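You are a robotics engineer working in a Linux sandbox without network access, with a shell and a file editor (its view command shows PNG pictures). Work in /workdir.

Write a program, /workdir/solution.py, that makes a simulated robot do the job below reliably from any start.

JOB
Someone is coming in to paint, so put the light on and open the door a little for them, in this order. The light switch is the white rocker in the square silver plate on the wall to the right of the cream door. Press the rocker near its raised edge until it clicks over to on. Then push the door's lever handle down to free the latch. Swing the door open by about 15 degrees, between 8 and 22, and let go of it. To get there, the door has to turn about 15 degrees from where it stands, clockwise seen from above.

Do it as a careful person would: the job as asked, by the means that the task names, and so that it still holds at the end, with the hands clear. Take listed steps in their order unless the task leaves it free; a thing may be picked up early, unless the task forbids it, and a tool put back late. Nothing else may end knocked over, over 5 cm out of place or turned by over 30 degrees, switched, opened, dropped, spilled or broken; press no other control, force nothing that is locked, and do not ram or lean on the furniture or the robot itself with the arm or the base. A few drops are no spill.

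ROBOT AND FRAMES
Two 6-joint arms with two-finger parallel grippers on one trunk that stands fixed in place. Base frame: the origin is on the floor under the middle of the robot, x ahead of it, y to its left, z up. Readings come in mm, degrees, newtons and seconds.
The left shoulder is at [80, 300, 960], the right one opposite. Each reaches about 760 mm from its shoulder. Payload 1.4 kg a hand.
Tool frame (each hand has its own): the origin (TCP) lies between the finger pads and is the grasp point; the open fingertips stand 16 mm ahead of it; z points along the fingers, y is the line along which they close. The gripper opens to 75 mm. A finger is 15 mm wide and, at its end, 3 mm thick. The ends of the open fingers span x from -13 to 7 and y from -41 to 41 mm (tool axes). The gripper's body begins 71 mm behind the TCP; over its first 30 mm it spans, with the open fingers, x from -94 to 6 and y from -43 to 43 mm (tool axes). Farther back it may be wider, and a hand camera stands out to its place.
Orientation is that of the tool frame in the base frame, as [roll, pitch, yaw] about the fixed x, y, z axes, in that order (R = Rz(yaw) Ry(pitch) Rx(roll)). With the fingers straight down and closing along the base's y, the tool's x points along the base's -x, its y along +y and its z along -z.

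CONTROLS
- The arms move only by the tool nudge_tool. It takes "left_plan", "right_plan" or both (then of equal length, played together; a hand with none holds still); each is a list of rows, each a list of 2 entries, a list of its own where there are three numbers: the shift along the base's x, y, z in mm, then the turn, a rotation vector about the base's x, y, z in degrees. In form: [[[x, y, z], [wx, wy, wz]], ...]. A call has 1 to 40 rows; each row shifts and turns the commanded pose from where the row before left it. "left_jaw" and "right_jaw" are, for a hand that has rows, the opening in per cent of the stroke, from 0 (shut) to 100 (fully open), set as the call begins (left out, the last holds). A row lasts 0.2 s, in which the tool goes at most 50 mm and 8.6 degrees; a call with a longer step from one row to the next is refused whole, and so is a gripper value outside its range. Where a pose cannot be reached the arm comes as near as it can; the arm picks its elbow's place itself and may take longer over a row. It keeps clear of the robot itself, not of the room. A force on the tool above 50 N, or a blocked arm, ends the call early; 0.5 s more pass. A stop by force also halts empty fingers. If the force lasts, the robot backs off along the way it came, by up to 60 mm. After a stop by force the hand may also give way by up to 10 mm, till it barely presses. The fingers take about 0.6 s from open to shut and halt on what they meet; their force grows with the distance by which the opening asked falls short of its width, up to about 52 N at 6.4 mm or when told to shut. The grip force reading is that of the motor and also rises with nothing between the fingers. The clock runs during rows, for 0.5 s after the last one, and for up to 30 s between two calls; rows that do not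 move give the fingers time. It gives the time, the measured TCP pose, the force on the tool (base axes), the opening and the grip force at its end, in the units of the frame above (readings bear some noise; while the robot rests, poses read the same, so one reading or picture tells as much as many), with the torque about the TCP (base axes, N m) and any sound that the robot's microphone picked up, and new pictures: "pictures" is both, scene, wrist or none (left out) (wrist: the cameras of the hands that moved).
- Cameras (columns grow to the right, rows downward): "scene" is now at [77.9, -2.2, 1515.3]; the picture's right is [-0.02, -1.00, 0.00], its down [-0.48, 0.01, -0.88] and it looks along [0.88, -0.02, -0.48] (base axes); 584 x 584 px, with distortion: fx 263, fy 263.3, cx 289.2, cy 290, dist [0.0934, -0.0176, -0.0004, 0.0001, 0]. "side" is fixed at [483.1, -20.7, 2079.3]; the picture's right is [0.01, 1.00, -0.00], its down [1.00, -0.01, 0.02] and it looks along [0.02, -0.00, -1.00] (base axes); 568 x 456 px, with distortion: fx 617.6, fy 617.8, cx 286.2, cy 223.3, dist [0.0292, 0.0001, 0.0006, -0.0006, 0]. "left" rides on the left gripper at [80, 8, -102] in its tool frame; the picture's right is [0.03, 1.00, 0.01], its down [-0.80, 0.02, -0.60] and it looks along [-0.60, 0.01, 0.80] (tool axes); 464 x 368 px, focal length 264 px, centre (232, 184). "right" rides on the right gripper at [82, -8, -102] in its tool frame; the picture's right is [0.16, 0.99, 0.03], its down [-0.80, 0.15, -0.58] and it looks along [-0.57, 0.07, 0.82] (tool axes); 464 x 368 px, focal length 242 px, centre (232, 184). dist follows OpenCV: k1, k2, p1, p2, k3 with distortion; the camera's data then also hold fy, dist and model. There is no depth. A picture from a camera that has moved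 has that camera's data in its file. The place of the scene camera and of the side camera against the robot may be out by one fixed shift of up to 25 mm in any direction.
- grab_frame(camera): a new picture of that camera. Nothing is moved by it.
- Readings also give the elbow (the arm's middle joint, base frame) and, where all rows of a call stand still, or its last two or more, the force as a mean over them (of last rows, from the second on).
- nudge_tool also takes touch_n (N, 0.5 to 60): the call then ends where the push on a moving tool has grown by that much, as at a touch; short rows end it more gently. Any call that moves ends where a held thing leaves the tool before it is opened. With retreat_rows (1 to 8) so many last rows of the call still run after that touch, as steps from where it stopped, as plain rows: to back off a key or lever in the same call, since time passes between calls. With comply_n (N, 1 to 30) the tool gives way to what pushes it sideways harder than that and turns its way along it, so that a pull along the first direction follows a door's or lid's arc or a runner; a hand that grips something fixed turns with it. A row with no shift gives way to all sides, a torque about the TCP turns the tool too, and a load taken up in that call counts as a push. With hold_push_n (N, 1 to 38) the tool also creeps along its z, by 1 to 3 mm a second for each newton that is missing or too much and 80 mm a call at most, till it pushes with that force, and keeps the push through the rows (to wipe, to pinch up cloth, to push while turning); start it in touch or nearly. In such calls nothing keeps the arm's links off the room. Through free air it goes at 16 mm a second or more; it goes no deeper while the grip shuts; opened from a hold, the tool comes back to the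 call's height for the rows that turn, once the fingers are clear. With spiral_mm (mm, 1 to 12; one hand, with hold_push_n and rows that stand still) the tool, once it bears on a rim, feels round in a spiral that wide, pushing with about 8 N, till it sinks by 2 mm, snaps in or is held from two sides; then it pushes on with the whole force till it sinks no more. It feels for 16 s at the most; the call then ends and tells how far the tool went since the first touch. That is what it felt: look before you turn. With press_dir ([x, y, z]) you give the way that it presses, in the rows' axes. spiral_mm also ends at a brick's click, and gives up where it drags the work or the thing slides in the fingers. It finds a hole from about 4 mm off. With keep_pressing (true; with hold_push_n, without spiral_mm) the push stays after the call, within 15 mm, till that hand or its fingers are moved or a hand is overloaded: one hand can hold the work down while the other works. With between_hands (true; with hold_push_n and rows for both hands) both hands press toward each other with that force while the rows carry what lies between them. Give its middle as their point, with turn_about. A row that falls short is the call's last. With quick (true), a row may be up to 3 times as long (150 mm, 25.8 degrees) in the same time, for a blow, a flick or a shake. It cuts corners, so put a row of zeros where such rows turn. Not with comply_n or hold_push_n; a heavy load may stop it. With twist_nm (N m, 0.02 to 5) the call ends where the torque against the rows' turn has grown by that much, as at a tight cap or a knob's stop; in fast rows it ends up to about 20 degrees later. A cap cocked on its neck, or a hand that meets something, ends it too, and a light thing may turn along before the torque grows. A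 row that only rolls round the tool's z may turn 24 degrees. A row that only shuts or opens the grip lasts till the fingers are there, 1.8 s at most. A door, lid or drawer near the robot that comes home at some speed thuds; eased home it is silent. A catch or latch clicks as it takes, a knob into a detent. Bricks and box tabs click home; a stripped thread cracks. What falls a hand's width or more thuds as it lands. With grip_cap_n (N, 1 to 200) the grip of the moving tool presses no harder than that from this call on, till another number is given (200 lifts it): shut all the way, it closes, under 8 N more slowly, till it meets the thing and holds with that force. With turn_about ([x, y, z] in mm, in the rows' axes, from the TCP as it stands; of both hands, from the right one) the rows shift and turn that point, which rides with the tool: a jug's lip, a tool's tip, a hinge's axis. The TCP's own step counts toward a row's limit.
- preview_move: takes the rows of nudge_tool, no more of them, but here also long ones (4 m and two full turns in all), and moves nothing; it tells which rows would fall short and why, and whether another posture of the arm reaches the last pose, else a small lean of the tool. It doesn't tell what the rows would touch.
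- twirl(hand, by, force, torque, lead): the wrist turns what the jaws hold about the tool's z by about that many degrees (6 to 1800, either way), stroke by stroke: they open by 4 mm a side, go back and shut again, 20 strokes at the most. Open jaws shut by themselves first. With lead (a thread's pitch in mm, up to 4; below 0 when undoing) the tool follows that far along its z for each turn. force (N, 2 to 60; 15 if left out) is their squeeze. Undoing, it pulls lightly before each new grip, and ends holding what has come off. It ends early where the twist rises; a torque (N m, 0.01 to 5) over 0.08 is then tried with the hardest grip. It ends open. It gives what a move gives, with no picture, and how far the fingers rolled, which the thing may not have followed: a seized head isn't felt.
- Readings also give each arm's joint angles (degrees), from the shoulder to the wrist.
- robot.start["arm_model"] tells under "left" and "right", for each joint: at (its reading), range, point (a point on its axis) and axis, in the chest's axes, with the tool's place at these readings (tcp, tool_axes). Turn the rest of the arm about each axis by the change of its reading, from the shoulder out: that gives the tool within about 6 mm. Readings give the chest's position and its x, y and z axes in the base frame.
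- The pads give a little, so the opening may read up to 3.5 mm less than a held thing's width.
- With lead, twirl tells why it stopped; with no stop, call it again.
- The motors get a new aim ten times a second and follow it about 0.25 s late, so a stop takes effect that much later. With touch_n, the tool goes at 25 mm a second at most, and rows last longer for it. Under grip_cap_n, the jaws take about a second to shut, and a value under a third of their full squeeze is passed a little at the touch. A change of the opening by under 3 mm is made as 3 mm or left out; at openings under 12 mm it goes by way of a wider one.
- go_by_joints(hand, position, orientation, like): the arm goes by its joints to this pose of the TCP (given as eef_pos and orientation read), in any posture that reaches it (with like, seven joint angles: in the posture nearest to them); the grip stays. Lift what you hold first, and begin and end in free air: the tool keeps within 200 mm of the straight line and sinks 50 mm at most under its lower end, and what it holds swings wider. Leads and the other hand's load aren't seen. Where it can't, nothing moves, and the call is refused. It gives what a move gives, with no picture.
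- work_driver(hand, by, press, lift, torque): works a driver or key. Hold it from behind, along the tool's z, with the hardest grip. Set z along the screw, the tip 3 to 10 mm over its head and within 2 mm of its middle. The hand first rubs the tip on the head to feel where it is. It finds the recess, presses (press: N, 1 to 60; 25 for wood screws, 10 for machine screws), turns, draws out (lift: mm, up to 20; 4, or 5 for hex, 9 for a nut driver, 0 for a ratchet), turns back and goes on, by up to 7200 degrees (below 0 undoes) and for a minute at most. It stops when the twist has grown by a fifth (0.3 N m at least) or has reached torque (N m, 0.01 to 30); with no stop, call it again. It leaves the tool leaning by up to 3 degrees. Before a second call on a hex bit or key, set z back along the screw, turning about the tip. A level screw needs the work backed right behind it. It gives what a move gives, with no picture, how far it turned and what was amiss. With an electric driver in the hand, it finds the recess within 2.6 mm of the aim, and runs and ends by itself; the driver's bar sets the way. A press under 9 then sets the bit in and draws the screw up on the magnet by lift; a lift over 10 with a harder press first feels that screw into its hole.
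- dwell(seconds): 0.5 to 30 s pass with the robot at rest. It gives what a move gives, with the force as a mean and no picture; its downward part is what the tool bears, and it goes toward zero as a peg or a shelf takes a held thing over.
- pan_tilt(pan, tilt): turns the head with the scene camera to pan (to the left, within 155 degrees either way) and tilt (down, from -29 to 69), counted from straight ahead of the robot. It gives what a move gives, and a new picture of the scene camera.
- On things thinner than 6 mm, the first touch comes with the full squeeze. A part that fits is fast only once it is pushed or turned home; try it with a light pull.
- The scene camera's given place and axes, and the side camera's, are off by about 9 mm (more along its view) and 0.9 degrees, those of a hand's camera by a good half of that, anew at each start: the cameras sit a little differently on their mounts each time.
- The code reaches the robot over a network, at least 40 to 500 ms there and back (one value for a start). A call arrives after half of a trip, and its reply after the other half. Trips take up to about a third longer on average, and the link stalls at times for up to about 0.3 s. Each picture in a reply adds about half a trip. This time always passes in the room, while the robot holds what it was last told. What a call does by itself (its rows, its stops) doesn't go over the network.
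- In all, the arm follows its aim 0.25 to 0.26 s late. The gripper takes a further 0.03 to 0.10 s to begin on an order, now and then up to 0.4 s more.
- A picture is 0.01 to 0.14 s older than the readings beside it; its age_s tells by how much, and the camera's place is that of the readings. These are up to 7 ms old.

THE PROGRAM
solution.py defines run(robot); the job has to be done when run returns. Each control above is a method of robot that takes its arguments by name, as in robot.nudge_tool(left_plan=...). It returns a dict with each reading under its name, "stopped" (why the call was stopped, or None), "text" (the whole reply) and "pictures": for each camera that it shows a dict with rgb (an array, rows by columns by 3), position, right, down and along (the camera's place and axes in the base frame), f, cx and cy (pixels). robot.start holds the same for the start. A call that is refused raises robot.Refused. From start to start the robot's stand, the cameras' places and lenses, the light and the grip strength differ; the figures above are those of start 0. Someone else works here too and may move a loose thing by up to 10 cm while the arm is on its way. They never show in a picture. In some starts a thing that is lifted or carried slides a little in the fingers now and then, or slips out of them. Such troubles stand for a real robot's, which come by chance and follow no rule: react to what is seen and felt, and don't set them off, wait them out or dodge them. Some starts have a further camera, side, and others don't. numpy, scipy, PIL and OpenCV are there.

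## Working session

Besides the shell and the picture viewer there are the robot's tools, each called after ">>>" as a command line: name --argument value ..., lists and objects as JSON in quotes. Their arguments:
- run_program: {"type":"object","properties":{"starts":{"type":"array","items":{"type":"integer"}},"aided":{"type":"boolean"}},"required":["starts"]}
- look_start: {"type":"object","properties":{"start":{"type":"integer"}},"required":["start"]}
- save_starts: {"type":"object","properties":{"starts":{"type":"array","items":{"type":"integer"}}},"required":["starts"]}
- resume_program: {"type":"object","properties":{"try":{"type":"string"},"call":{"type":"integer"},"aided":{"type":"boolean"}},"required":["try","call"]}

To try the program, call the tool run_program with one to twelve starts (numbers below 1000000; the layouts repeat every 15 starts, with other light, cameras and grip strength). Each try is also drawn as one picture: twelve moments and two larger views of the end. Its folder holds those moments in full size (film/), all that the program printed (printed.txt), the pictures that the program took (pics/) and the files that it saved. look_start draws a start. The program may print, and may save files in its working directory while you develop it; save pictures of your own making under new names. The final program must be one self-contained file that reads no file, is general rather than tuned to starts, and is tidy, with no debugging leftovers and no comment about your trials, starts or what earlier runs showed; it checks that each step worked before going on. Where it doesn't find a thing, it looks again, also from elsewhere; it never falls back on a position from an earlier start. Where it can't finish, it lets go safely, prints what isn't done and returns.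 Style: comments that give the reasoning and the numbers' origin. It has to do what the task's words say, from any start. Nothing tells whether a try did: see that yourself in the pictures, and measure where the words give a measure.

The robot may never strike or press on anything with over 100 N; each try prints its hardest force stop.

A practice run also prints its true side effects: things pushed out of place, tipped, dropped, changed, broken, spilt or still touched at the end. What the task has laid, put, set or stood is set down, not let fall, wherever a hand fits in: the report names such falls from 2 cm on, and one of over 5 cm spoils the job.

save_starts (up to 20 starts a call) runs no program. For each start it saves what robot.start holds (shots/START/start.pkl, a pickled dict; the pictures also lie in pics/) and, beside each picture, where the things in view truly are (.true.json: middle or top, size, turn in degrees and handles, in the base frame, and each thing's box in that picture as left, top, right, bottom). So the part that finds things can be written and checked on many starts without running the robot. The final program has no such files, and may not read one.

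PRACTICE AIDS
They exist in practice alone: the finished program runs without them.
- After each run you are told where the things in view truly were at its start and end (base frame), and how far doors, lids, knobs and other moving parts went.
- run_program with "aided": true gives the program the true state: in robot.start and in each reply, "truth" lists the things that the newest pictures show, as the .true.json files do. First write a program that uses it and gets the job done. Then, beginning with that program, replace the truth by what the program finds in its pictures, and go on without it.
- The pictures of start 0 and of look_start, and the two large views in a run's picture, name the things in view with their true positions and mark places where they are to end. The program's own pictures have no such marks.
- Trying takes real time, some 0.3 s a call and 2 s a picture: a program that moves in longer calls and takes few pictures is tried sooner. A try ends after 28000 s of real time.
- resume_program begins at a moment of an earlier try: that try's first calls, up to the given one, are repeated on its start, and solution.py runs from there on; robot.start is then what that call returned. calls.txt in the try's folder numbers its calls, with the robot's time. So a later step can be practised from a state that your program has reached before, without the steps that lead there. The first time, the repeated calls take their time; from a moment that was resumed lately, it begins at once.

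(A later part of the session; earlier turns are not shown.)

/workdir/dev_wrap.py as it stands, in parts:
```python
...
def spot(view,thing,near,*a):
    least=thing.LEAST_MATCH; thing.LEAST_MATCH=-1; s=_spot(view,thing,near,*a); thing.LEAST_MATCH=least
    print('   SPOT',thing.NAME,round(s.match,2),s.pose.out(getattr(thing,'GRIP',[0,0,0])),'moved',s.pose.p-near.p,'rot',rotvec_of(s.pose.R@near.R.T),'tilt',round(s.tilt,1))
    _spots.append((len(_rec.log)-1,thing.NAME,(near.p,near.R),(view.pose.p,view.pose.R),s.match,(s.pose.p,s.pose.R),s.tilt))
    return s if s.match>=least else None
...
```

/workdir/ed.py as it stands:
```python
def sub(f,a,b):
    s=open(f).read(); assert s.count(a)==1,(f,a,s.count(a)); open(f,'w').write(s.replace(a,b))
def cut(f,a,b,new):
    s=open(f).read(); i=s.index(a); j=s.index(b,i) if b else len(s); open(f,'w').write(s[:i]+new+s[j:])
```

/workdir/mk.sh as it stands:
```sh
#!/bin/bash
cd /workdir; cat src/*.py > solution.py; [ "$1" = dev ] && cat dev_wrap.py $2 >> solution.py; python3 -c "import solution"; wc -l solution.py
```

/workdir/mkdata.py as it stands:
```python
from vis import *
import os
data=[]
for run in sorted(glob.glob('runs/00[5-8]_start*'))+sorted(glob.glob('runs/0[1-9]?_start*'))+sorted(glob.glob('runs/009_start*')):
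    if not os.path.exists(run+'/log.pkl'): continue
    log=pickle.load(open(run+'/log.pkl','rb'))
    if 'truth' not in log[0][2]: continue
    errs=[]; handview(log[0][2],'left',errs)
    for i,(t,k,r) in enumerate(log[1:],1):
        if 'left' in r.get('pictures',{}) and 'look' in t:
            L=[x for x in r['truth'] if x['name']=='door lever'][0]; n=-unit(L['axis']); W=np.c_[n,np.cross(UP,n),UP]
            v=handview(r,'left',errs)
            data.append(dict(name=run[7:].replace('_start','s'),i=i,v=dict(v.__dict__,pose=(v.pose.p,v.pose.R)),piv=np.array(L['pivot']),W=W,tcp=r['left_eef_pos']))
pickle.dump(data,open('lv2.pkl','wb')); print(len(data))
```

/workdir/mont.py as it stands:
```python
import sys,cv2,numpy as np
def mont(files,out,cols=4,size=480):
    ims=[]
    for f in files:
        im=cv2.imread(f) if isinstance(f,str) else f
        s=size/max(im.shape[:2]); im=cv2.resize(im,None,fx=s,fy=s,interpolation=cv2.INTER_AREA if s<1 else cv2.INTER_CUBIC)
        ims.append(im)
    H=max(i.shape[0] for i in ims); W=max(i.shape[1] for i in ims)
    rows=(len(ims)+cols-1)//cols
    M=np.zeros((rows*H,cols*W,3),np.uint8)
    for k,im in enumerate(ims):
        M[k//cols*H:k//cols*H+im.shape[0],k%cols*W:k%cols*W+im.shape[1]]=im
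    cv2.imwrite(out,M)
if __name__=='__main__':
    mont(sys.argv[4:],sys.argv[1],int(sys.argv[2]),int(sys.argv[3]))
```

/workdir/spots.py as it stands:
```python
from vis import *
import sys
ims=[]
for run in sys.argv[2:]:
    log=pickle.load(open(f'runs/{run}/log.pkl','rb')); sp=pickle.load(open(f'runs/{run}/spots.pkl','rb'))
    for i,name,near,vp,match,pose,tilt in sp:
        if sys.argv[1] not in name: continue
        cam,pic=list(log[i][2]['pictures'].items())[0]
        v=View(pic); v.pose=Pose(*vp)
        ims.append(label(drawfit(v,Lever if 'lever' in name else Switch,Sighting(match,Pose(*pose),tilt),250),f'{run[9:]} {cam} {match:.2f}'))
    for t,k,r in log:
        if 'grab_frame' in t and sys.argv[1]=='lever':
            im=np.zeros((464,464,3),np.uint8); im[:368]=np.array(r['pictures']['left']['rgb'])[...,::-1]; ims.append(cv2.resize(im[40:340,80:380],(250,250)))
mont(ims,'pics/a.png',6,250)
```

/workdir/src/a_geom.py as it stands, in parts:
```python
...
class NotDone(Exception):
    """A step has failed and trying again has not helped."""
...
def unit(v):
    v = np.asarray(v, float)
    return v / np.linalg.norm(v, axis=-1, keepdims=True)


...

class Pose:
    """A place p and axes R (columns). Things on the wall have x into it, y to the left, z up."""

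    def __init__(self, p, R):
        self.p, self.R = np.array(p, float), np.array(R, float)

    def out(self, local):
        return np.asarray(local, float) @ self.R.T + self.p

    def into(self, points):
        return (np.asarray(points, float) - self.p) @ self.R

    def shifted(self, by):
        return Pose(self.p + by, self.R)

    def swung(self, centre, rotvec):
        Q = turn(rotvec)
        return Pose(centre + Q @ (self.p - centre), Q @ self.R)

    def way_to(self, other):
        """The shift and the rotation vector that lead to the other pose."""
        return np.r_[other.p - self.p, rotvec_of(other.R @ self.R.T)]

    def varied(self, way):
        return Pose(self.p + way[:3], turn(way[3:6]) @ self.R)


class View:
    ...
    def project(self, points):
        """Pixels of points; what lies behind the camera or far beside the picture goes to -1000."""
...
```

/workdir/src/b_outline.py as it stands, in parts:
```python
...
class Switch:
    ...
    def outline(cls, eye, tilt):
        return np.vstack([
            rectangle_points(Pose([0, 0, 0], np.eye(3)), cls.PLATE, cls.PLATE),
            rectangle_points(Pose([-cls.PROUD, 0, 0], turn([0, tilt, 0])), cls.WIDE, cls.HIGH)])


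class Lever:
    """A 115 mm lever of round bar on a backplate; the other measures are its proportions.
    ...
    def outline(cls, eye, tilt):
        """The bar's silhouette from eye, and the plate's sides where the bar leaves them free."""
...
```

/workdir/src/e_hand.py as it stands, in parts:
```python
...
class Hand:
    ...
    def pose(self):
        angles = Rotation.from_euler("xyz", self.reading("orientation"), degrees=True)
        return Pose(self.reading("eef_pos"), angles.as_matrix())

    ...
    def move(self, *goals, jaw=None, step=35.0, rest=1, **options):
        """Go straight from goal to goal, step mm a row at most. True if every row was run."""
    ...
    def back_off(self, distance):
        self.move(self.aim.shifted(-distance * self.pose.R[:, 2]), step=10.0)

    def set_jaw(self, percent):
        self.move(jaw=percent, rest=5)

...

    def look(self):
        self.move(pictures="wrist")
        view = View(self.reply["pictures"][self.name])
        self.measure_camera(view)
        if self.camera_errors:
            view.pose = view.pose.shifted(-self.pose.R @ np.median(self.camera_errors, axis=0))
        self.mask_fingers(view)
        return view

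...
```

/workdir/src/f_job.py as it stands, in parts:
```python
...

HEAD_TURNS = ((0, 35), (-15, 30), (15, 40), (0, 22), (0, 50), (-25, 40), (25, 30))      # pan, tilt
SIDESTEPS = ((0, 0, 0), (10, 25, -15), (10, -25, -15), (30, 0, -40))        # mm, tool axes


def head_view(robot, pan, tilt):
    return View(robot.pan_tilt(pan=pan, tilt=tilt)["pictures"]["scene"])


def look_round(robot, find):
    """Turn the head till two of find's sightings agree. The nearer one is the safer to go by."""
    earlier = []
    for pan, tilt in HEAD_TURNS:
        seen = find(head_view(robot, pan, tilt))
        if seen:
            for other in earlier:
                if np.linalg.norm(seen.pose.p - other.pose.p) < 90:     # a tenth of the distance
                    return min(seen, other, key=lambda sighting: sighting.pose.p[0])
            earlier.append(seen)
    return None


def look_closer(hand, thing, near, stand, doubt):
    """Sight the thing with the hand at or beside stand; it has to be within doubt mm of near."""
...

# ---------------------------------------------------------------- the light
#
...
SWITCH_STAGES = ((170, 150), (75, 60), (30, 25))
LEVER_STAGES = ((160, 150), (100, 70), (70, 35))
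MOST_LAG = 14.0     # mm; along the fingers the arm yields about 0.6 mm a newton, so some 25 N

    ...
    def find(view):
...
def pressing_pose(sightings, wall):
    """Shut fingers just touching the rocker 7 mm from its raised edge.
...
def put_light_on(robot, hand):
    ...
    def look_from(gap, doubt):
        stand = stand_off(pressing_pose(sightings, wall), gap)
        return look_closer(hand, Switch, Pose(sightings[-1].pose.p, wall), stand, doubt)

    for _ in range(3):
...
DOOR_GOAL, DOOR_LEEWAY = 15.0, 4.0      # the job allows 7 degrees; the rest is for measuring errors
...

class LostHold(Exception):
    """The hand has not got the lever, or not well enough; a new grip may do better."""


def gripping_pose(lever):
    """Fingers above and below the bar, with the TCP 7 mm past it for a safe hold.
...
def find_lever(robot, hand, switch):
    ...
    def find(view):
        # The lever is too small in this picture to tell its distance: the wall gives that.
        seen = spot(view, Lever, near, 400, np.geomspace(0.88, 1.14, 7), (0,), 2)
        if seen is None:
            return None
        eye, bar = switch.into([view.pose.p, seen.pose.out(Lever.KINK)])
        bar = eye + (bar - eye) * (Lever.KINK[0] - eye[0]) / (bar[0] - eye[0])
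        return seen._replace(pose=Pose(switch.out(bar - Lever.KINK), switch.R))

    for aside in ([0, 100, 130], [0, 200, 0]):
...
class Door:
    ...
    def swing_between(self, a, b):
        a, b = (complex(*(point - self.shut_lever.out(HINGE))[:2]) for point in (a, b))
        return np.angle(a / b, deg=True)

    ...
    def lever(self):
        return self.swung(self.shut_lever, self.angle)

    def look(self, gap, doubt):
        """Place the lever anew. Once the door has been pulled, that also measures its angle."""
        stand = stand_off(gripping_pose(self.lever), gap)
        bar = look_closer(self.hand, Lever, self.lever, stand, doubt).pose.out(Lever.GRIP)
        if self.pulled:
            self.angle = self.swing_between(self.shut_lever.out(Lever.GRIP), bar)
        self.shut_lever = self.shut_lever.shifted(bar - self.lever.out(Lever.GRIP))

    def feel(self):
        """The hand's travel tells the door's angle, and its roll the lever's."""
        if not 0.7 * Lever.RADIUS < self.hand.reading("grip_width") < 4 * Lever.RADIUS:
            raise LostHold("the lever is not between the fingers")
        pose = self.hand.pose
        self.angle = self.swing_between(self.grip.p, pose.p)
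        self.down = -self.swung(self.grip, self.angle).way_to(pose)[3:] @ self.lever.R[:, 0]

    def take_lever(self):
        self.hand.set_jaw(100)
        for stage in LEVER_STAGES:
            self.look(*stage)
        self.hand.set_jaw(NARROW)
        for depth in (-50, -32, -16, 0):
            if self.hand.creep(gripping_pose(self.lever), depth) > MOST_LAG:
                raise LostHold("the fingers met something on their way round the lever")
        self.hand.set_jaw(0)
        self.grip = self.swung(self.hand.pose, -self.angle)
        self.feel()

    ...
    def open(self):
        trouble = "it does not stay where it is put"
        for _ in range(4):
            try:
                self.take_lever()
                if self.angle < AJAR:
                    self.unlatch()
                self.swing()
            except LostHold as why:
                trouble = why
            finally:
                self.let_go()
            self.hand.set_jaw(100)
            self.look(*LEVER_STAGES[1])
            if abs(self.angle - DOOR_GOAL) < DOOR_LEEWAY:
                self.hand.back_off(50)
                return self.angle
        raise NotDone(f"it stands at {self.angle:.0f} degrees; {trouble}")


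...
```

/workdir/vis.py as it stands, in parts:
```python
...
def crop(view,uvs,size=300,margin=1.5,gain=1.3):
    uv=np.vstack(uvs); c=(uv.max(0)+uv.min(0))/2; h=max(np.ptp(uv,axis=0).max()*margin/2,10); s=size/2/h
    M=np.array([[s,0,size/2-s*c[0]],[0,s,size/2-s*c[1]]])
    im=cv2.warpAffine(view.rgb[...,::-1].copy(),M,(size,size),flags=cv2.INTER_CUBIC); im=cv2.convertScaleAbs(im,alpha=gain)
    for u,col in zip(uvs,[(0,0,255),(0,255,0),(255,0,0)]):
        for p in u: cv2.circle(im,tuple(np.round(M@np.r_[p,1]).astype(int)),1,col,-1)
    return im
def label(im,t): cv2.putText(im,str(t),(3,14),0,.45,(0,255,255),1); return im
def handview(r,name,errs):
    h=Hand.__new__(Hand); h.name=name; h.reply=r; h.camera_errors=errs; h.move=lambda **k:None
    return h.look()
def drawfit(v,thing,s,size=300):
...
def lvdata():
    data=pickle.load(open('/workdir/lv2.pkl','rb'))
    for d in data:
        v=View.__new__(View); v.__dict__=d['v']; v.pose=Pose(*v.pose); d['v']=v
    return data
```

```bash
cd /workdir && cp -r src src_before_depth && python3 - <<'E'
from ed import *
f='src/a_geom.py'
sub(f,'''class Pose:
''','''def sighted_on(eye, point, plane_point, normal):
    """Where the line of sight from eye through point meets a plane."""
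    return eye + (point - eye) * ((plane_point - eye) @ normal) / ((point - eye) @ normal)


class Pose:
''')
f='src/e_hand.py'
sub(f,'''    def look(self):
        self.move(pictures="wrist")
''','''    def look(self, stand):
        """A picture at rest from stand, or from as near to it as the arm reaches."""
        self.aim = self.pose
        if not self.move(stand) and self.reply["stopped"]:
            raise NotDone(self.hindrance)
        self.move(pictures="wrist")
''')
f='src/f_job.py'
cut(f,'def look_round','# ---------------------------------------------------------------- the light','''def borne_out(sightings, within):
    """Draw on sightings till two lie within so many mm. The nearer one is the safer to go by."""
    earlier = []
    for seen in filter(None, sightings):
        for other in earlier:
            if np.linalg.norm(seen.pose.p - other.pose.p) < within:
                return min(seen, other, key=lambda sighting: sighting.pose.p[0])
        earlier.append(seen)
    return None


def look_round(robot, find):
    """Turn the head till two of find's sightings agree to a tenth of their distance."""
    return borne_out((find(head_view(robot, *head)) for head in HEAD_TURNS), 90)


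def spot_close(view, thing, near):
    """The search in a hand's picture: the hand may lie 6 degrees from where it is read."""
    return spot(view, thing, near, 200, np.geomspace(0.68, 1.4, 14), (-6, 0, 6), 5)


def stand_off(pose, gap, aside=0.0):
    """Back from pose and a little to the camera's side, which keeps the work in its picture."""
    return Pose(pose.out([0.2 * gap, aside, -gap]), pose.R)


''')
sub(f,'''LEVER_STAGES = ((160, 150), (100, 70), (70, 35))
''','''SIDESTEPS = ((0, 0, 0), (10, 25, -15), (10, -25, -15), (30, 0, -40))        # mm, tool axes
''')
sub(f,'''      # pan, tilt
SIDESTEPS = ((0, 0, 0), (10, 25, -15), (10, -25, -15), (30, 0, -40))        # mm, tool axes
''','''      # pan, tilt
''')
sub(f,'''        stand = stand_off(pressing_pose(sightings, wall), gap)
        return look_closer(hand, Switch, Pose(sightings[-1].pose.p, wall), stand, doubt)
''','''        near = Pose(sightings[-1].pose.p, wall)
        stand = stand_off(pressing_pose(sightings, wall), gap)
        for sidestep in SIDESTEPS:
            seen = spot_close(hand.look(Pose(stand.out(sidestep), stand.R)), Switch, near)
            if seen and np.linalg.norm(seen.pose.p - near.p) < doubt:
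                return seen
        raise NotDone("the hand's camera does not find the light switch")
''')
cut(f,'    def look(self, gap, doubt):','    def feel(self):','''    def place(self, bar):
        """Take the place to grip to be at bar. Once the door has been pulled, that is its angle."""
        if self.pulled:
            self.angle = self.swing_between(self.shut_lever.out(Lever.GRIP), bar)
        self.shut_lever = self.shut_lever.shifted(bar - self.lever.out(Lever.GRIP))

    def sight(self, gap, rise):
        """Look at the lever and take over its place across the fingers, but not its distance.

        An outline may settle on streaks inside the bar. It then still lies in the right direction
        but seems too far away, and going by it would drive the hand into the door.
        """
        grip, expected = gripping_pose(self.lever), self.lever.out(Lever.GRIP)
        view = self.hand.look(stand_off(grip, gap, rise))
        seen = spot_close(view, Lever, self.lever)
        if seen is None:
            return None
        bar = seen.pose.out(Lever.GRIP)
        abreast = sighted_on(view.pose.p, bar, expected, grip.R[:, 2])
        if np.linalg.norm(abreast - expected) > 0.6 * gap:
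            return None
        self.place(abreast)
        return seen._replace(pose=Pose(bar, self.lever.R))

    def survey(self):
        seen = borne_out((self.sight(*stand) for stand in FAR_STANDS), 15)
        if seen is None:
            raise NotDone("the hand's camera cannot tell where the lever is")
        self.place(seen.pose.p)

''')
sub(f,'''        self.hand.set_jaw(100)
        for stage in LEVER_STAGES:
            self.look(*stage)
''','''        if not any(self.sight(*stand) for stand in NEAR_STANDS):
            raise LostHold("the lever is not seen from close by")
''')
sub(f,'''        for _ in range(4):
            try:
                self.take_lever()''','''        self.survey()
        for _ in range(4):
            try:
                self.take_lever()''')
sub(f,'''            self.look(*LEVER_STAGES[1])
            if abs(self.angle - DOOR_GOAL) < DOOR_LEEWAY:
                self.hand.back_off(50)
''','''            self.survey()
            if abs(self.angle - DOOR_GOAL) < DOOR_LEEWAY:
''')
sub(f,'''

class LostHold''','''# Gap and rise of the hand, in mm. From the far stands no finger hides the backplate, so the whole
# outline tells the distance. The near ones halve the way over which the hand's tilt can mislead it.
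FAR_STANDS = ((150, 40), (170, 20), (140, 30), (165, 50), (185, 35), (150, 10), (190, 0), (190, 60))
NEAR_STANDS = ((75, 10), (85, 30), (95, -10))


class LostHold''')
sub(f,'''        eye, bar = switch.into([view.pose.p, seen.pose.out(Lever.KINK)])
        bar = eye + (bar - eye) * (Lever.KINK[0] - eye[0]) / (bar[0] - eye[0])
        return seen._replace(pose=Pose(switch.out(bar - Lever.KINK), switch.R))
''','''        expected = near.out(Lever.KINK)
        bar = sighted_on(view.pose.p, seen.pose.out(Lever.KINK), expected, near.R[:, 0])
        return seen._replace(pose=near.shifted(bar - expected))
''')
sub('vis.py',"h.move=lambda **k:None\n    return h.look()","h.move=lambda *a,**k:True\n    return h.look(None)")
E
./mk.sh dev
```

```text
868 solution.py
```

>>> run_program --starts '[8,9,0,12]' --aided true

```text
start 8: the program ran to its end; ended at 165 s after 72 calls; force stops 0; side effects: panel door leaf is still touched; picture: runs/009_start8/film.png
truly, at the start (base frame, mm): light switch rocker middle [675.0, -223.0, 1203.0], turned to -7.0 degrees (shut -7.0, open 7.0); door lever middle [680.0, 240.0, 1031.0], turned to -0.0 degrees (shut 0.0, open 40.0); door middle [659.0, 527.0, 1009.0], turned to 0.0 degrees (shut 0.0, open 100.0)
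truly, at the end (base frame, mm): light switch rocker middle [675.0, -223.0, 1203.0], turned to 7.0 degrees (shut -7.0, open 7.0); door lever middle [680.0, 240.0, 1031.0], turned to -0.0 degrees (shut 0.0, open 40.0); door middle [659.0, 527.0, 1009.0], turned to 0.0 degrees (shut 0.0, open 100.0)
truly, parts that move: light switch rocker turns from -7 (shut) to 7 (open) degrees: -7 at the start, -7 to 7 on the way, 7 at the end; door lever turns from 0 (shut) to 40 (open) degrees: -0 at the start, -0 to -0 on the way, -0 at the end; door turns from 0 (shut) to 100 (open) degrees: 0 at the start, 0 to 0.1 on the way, 0 at the end
Not done: the light is on, but the door was not seen to be open as asked (the hand's camera cannot tell where the lever is).

start 9: the program ran to its end; ended at 166 s after 73 calls; force stops 0; side effects: none; picture: runs/009_start9/film.png
truly, at the start (base frame, mm): light switch rocker middle [691.0, -214.0, 1188.0], turned to -7.0 degrees (shut -7.0, open 7.0); door lever middle [684.0, 249.0, 1016.0], turned to -0.0 degrees (shut 0.0, open 40.0); door middle [656.0, 536.0, 994.0], turned to 0.0 degrees (shut 0.0, open 100.0)
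truly, at the end (base frame, mm): light switch rocker middle [691.0, -214.0, 1188.0], turned to 7.0 degrees (shut -7.0, open 7.0); door lever middle [508.0, 248.0, 1016.0], turned to -0.0 degrees (shut 0.0, open 40.0); door middle [554.0, 533.0, 994.0], turned to 14.9 degrees (shut 0.0, open 100.0)
truly, parts that move: light switch rocker turns from -7 (shut) to 7 (open) degrees: -7 at the start, -7 to 7 on the way, 7 at the end; door lever turns from 0 (shut) to 40 (open) degrees: -0 at the start, -0 to 40 on the way, -0 at the end; door turns from 0 (shut) to 100 (open) degrees: 0 at the start, 0 to 14.9 on the way, 14.9 at the end
Done: the light is on and the door stands open by 15 degrees.

start 0: the program ran to its end; ended at 156 s after 73 calls; force stops 0; side effects: none; picture: runs/009_start0/film.png
truly, at the start (base frame, mm): light switch rocker middle [722.0, -224.0, 1196.0], turned to -7.0 degrees (shut -7.0, open 7.0); door lever middle [766.0, 237.0, 1024.0], turned to -0.0 degrees (shut 0.0, open 40.0); door middle [769.0, 525.0, 1002.0], turned to 0.0 degrees (shut 0.0, open 100.0)
truly, at the end (base frame, mm): light switch rocker middle [722.0, -224.0, 1196.0], turned to 7.0 degrees (shut -7.0, open 7.0); door lever middle [586.0, 256.0, 1024.0], turned to -0.0 degrees (shut 0.0, open 40.0); door middle [665.0, 534.0, 1002.0], turned to 15.2 degrees (shut 0.0, open 100.0)
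truly, parts that move: light switch rocker turns from -7 (shut) to 7 (open) degrees: -7 at the start, -7 to 7 on the way, 7 at the end; door lever turns from 0 (shut) to 40 (open) degrees: -0 at the start, -0 to 40 on the way, -0 at the end; door turns from 0 (shut) to 100 (open) degrees: 0 at the start, 0 to 15.2 on the way, 15.2 at the end
Done: the light is on and the door stands open by 17 degrees.

start 12: the program ran to its end; ended at 180 s after 80 calls; force stops 0; side effects: none; picture: runs/009_start12/film.png
truly, at the start (base frame, mm): light switch rocker middle [656.0, -288.0, 1203.0], turned to -7.0 degrees (shut -7.0, open 7.0); door lever middle [718.0, 171.0, 1030.0], turned to -0.0 degrees (shut 0.0, open 40.0); door middle [734.0, 459.0, 1009.0], turned to 0.0 degrees (shut 0.0, open 100.0)
truly, at the end (base frame, mm): light switch rocker middle [656.0, -288.0, 1203.0], turned to 7.0 degrees (shut -7.0, open 7.0); door lever middle [558.0, 193.0, 1030.0], turned to -0.0 degrees (shut 0.0, open 40.0); door middle [641.0, 469.0, 1009.0], turned to 13.7 degrees (shut 0.0, open 100.0)
truly, parts that move: light switch rocker turns from -7 (shut) to 7 (open) degrees: -7 at the start, -7 to 7 on the way, 7 at the end; door lever turns from 0 (shut) to 40 (open) degrees: -0 at the start, -0 to 40 on the way, -0 at the end; door turns from 0 (shut) to 100 (open) degrees: 0 at the start, 0 to 13.9 on the way, 13.7 at the end
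Done: the light is on and the door stands open by 13 degrees.
```

```bash
cd /workdir && awk '/find_lever/{p=1} p' runs/009_start8/detail.txt | cut -c1-220; python3 spots.py lever 009_start8
```

```text
25 find_lever/travel 57.8 [ 398.2  402.1 1020.2] F [1.7 0.  2.3] w 74.9 [7.0, -0.0, 0.0]  
   HEAD (0, 35) 132.2
   SPOT door lever 0.42 [ 611.5  282.  1022.9] moved [-28.8  11.2  14.6] rot [-6.3  0.4 -0.5] tilt 0.0
   HEAD (-15, 30) 131.2
   SPOT door lever 0.46 [675.8 309.1 966. ] moved [ 36.7  38.3 -50.4] rot [-1.4  0.4  0.2] tilt 0.0
28 open/survey/borne_out/sight/look 66.2 [ 540.8  322.4 1120.8] F [-3.7  1.4 -2.8] w 74.9 [7.0, -0.0, 0.0]  
29 open/survey/borne_out/sight/look 67.4 [ 540.8  322.4 1120.8] F [-4.6  1.2 -3.1] w 74.9 [7.0, -0.0, 0.0]  
   SPOT door lever 0.53 [ 609.6  288.1 1033.5] moved [-20.2  -1.7  36.8] rot [-2.3 -3.7  5.3] tilt 0.0
30 open/survey/borne_out/sight/look 70.6 [ 519.7  292.7 1109.7] F [ 3.5 -0.5  2.4] w 74.9 [7.0, -0.0, 0.0]  
31 open/survey/borne_out/sight/look 71.8 [ 519.   292.8 1109.3] F [3.  0.1 1.7] w 74.9 [7.0, -0.0, 0.0]  
   SPOT door lever 0.48 [656.3 271.5 990.1] moved [18.9  7.3  4.2] rot [-10.3  -0.2   1. ] tilt 0.0
32 open/survey/borne_out/sight/look 74.9 [ 541.3  301.8 1105.8] F [-4.4  0.3 -3.5] w 74.9 [7.0, -0.0, 0.0]  
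33 open/survey/borne_out/sight/look 76.0 [ 541.3  301.9 1105.8] F [-4.4  0.1 -2.3] w 74.9 [7.0, -0.0, 0.0]  
   SPOT door lever 0.52 [643.4 273.2 996.3] moved [ 6.9 -1.8 10.6] rot [-10.9  -1.4   2. ] tilt 0.0
34 open/take_lever/sight/look 79.5 [ 589.7  285.  1044.9] F [-4.5  1.4  0.2] w 74.9 [7.0, -0.0, 0.0]  
35 open/take_lever/sight/look 80.6 [ 589.7  285.  1044.9] F [-3.9  1.4 -1.3] w 74.9 [7.0, -0.0, 0.0]  
   SPOT door lever 0.45 [690.6 229.4 943.5] moved [ 49.8 -40.3 -34.5] rot [-11.8   1.2   1.5] tilt 0.0
36 open/take_lever/set_jaw 84.6 [ 589.7  285.  1045. ] F [-4.5  1.2 -1.5] w 46.9 [7.0, -0.0, 0.0]  
37 open/take_lever/creep 87.3 [ 605.1  264.  1017.8] F [-4.   1.7  0. ] w 46.9 [7.0, -0.0, 0.0]  
38 open/take_lever/creep 89.5 [ 619.   263.9 1006.3] F [-5.8  0.9 -0.9] w 46.9 [7.0, -0.0, 0.0]  
39 open/take_lever/creep 91.4 [ 624.9  263.5 1002.3] F [-14.9   1.1   1.1] w 46.5 [7.0, -0.0, -0.0]  
40 open/take_lever/creep 93.4 [ 626.   262.8 1001.5] F [-24.6   0.2   5. ] w 46.5 [7.0, -0.0, -0.0]  
41 open/let_go/set_jaw 95.3 [ 626.   262.8 1001.5] F [-23.4   0.2   5.8] w 46.5 [7.0, -0.0, -0.0]  
42 open/let_go/back_off 98.0 [ 587.6  262.7 1032.8] F [ 4.  -1.4  0.6] w 46.9 [7.0, -0.0, 0.0]  
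43 open/set_jaw 100.2 [ 586.2  262.5 1031. ] F [ 2.5 -0.  -0.7] w 74.9 [7.0, -0.0, 0.0]  
44 open/survey/borne_out/sight/look 102.0 [ 542.9  287.  1104.6] F [-3.3  1.3 -4.5] w 74.9 [7.0, -0.0, 0.0]  
45 open/survey/borne_out/sight/look 103.1 [ 543.   287.2 1104.8] F [-0.6 -0.4 -2.3] w 74.9 [7.0, -0.0, 0.0]  
   SPOT door lever 0.39 [699.3 232.8 937. ] moved [ 66.1 -26.5 -37.2] rot [-11.9   2.2   4.2] tilt 0.0
46 open/survey/borne_out/sight/look 106.1 [ 519.3  290.7 1110.4] F [ 2.6 -0.8  2.5] w 74.9 [7.0, -0.0, 0.0]  
47 open/survey/borne_out/sight/look 107.2 [ 519.3  290.7 1110.4] F [ 3.2 -1.1  2.3] w 74.9 [7.0, -0.0, 0.0]  
   SPOT door lever 0.47 [654.9 263.3 993.4] moved [22.8  6.5  7.7] rot [-6.   1.3  6.3] tilt 0.0
48 open/survey/borne_out/sight/look 110.4 [ 548.2  289.9 1097.8] F [-4.1  0.4 -1.7] w 74.9 [7.0, -0.0, 0.0]  
49 open/survey/borne_out/sight/look 111.5 [ 548.1  289.9 1097.8] F [-4.5  0.5 -2.1] w 74.9 [7.0, -0.0, 0.0]  
   SPOT door lever 0.37 [697.  235.9 939.8] moved [ 53.7 -27.  -40.8] rot [-13.1   1.7   1.9] tilt 0.0
50 open/take_lever/sight/look 115.4 [ 618.2  260.5 1023.2] F [-31.5   0.2   8. ] w 74.2 [7.0, -0.0, -0.0]  
51 open/take_lever/sight/look 116.5 [ 618.2  260.6 1023.2] F [-31.4   1.2   8.1] w 74.2 [7.0, -0.0, -0.0]  
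   SPOT door lever 0.58 [670.2 272.4 938.6] moved [-19.8  41.4   8.8] rot [-4.4 -2.9  4.5] tilt 0.0
52 open/take_lever/set_jaw 120.4 [ 627.1  257.  1027. ] F [-26.    0.5   7.7] w 45.8 [7.0, -0.0, -0.0]  
53 open/take_lever/creep 123.3 [ 629.   259.2 1019.9] F [-33.1  -5.5  17.9] w 45.1 [7.0, -0.0, -0.0]  
54 open/let_go/set_jaw 125.3 [ 629.   259.2 1019.9] F [-33.8  -5.4  17.8] w 45.1 [7.0, -0.0, -0.0]  
55 open/let_go/back_off 128.2 [ 602.1  255.1 1016.5] F [ 8.2 -0.1  1.4] w 46.5 [7.0, -0.0, 0.1]  
56 open/set_jaw 130.4 [ 595.1  256.2 1003.9] F [4.3 0.4 1.3] w 74.9 [7.0, -0.0, 0.1]  
57 open/survey/borne_out/sight/look 132.0 [ 580.2  286.8 1016.9] F [ 2.  -1.5 -1.2] w 74.9 [7.0, -0.0, 0.1]  
58 open/survey/borne_out/sight/look 133.2 [ 580.1  286.8 1016.7] F [ 1.8 -0.8 -1.8] w 74.9 [7.0, -0.0, 0.1]  
   SPOT door lever 0.29 [ 648.8  263.2 1002.1] moved [-25.6   1.5  85.5] rot [-6.4  3.8  5.4] tilt 0.0
59 open/survey/borne_out/sight/look 136.3 [ 559.1  296.2 1039.1] F [ 3.7 -2.1  1.1] w 74.9 [7.0, -0.0, 0.1]  
60 open/survey/borne_out/sight/look 137.5 [ 559.1  296.2 1039.1] F [ 3.2 -1.   1.3] w 74.9 [7.0, -0.0, 0.1]  
   SPOT door lever 0.41 [714.3 233.3 963.8] moved [ 32.6 -33.1  43.3] rot [-5.3  6.5  1. ] tilt 0.0
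61 open/survey/borne_out/sight/look 140.8 [ 613.5  260.4 1062.3] F [-2.5  1.7  0.2] w 74.9 [7.0, -0.0, 0.1]  
62 open/survey/borne_out/sight/look 142.0 [ 613.4  260.4 1062.4] F [-5.   2.2 -1.8] w 74.9 [7.0, -0.0, 0.1]  
   SPOT door lever 0.37 [687.4 242.1 864.2] moved [-21.4  14.5 -78.9] rot [-7.7 -8.8  4.4] tilt 0.0
63 open/survey/borne_out/sight/look 145.2 [ 572.3  276.1 1032.1] F [ 3.8 -2.2  0.6] w 74.9 [7.0, -0.0, 0.1]  
64 open/survey/borne_out/sight/look 146.3 [ 572.3  276.1 1032.1] F [ 4.3 -1.7  1.3] w 74.9 [7.0, -0.0, 0.1]  
   SPOT door lever 0.35 [ 613.6  287.6 1025.7] moved [-48.7  37.2 135.9] rot [-4.2 -2.6  3.3] tilt 0.0
65 open/survey/borne_out/sight/look 149.5 [ 584.6  268.  1102.6] F [-5.7  1.9 -2.2] w 74.9 [7.0, -0.0, 0.1]  
66 open/survey/borne_out/sight/look 150.7 [ 584.6  268.  1102.7] F [-4.1  2.1 -2.2] w 74.9 [7.0, -0.0, 0.1]  
   SPOT door lever 0.38 [648.1 266.7 960.4] moved [-66.1  31.1   3.6] rot [-4.2 -0.  -0.2] tilt 0.0
67 open/survey/borne_out/sight/look 154.1 [ 578.3  272.5 1016.8] F [ 7.2 -2.7  3.3] w 74.9 [7.0, -0.0, 0.1]  
68 open/survey/borne_out/sight/look 155.3 [ 578.3  272.5 1016.8] F [ 6.6 -1.2  2.4] w 74.9 [7.0, -0.0, 0.1]  
   SPOT door lever 0.31 [722.3 245.3 962.8] moved [55.   2.8 54. ] rot [-6.   2.6  7.4] tilt 0.0
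69 open/survey/borne_out/sight/look 158.5 [ 520.8  281.1 1005.7] F [ 4.1 -1.  -0.8] w 74.9 [7.0, -0.0, 0.1]  
70 open/survey/borne_out/sight/look 159.7 [ 520.3  280.8 1005.1] F [ 3.4 -0.1 -0.2] w 74.9 [7.0, -0.0, 0.1]  
   SPOT door lever 0.37 [ 611.1  296.8 1039.3] moved [-65.9  47.8 127.8] rot [-1.6 -1.6  1.4] tilt 0.0
71 open/survey/borne_out/sight/look 163.7 [ 614.1  281.1 1159.1] F [-13.4   0.7  -9.3] w 74.9 [7.0, -0.0, 0.0]  
72 open/survey/borne_out/sight/look 164.8 [ 614.   281.1 1159.4] F [-8.4 -0.1 -4.9] w 74.9 [7.0, -0.0, 0.0]  
   SPOT door lever 0.33 [629.8 258.3 940.3] moved [-97.6  21.6 -93.1] rot [14.2  3.4 11. ] tilt 0.0
Not done: the light is on, but the door was not seen to be open as asked (the hand's camera cannot tell where the lever is).
```

View /workdir/runs/009_start8/film.png

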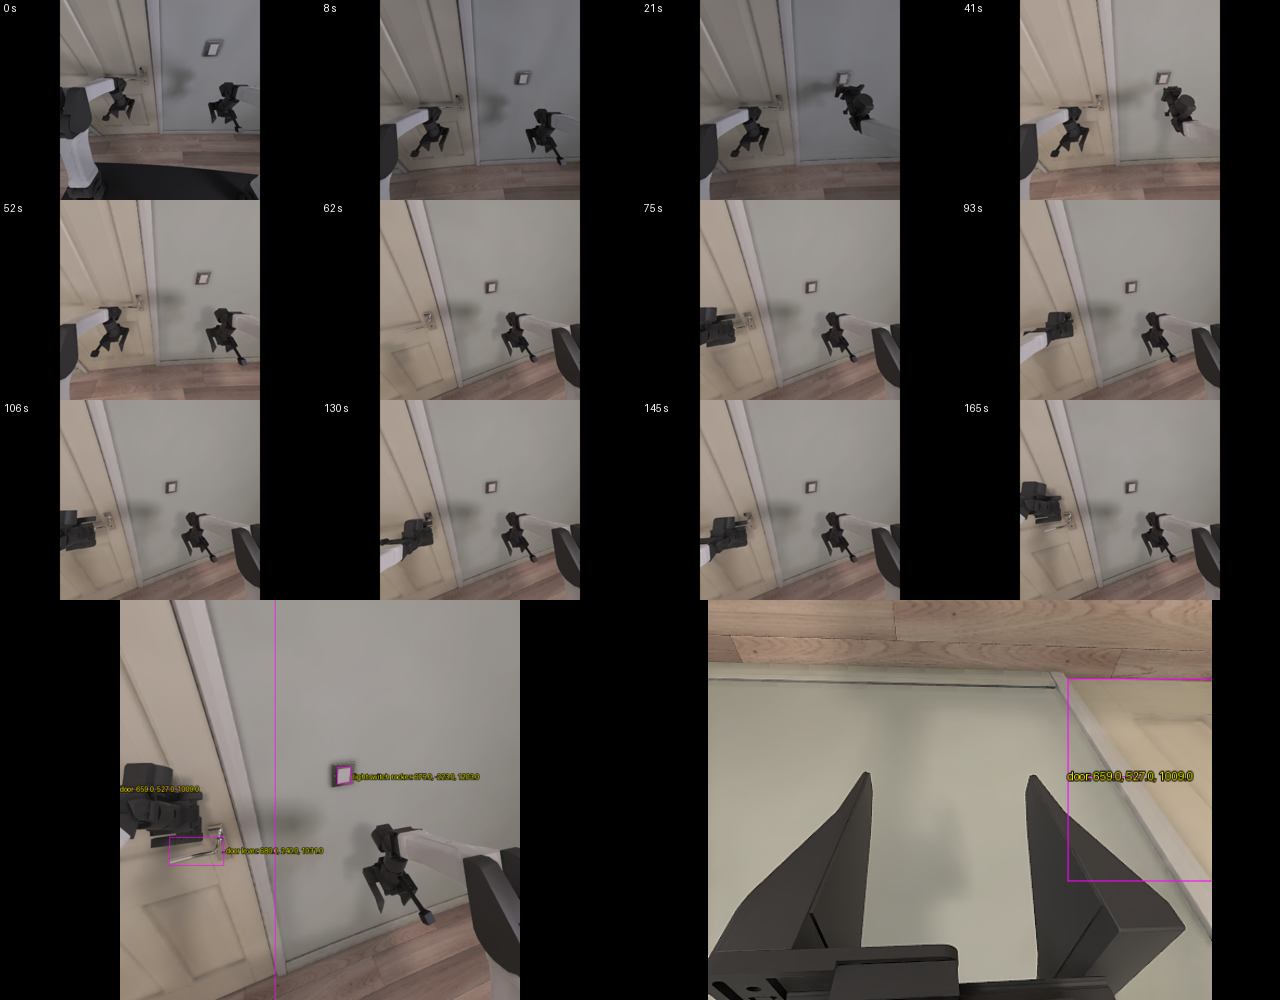

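View /workdir/pics/a.png

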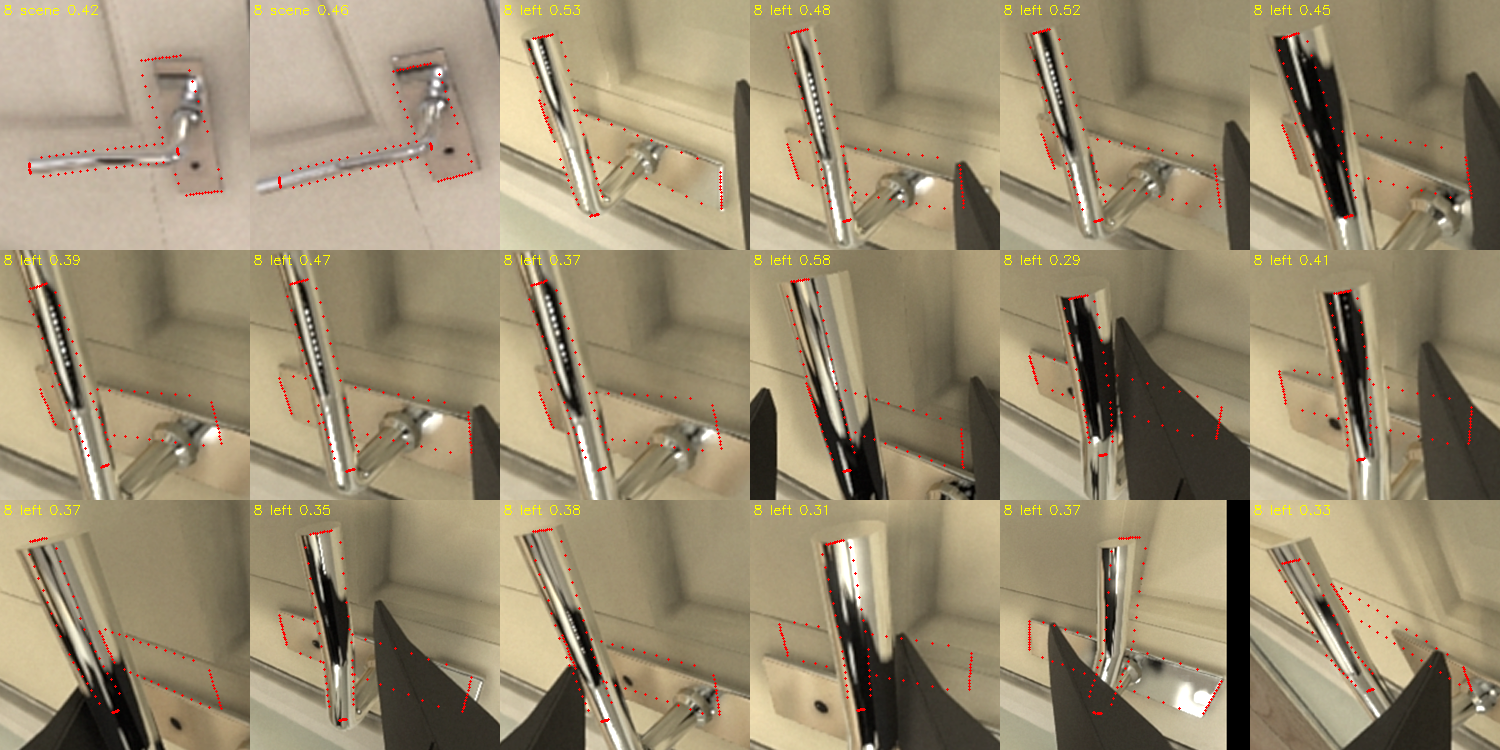

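```bash
cd /workdir && python3 mkdata.py && cat > t13.py <<'E'
from vis import *
data=lvdata(); Lever.LEAST_MATCH=0
pick=[[d for d in data if d['name']==n][k] for n,k in (('8s19',0),('8s19',1),('8s19',4),('9s8',0),('8s10',3),('8s10',1))]
ims=[]
for d in pick:
    v=d['v']; s=spot(v,Lever,Pose(d['piv'],d['W']),200,np.geomspace(.9,1.1,5),[-6,0,6],5)
    eye=s.pose.into(v.pose.p); half=unit(np.cross([1,0,0],eye))
    neck=np.array([[-x,0,0]+sg*8*half for x in range(0,50,5) for sg in(-1,1)])
    ring=np.array([[0,14*np.cos(t),14*np.sin(t)] for t in np.arange(0,6.28,.3)]+[[0,0,-z] for z in (50,60,70)])
    at=v.project(s.pose.out(Lever.outline(eye,0)[:,0]))
    ims.append(label(crop(v,[at,v.project(s.pose.out(neck)),v.project(s.pose.out(ring))],640,1.1),f"{d['name']} {s.match:.2f}"))
mont(ims,'pics/a.png',3,640)
E
python3 t13.py
```

```text
161
```

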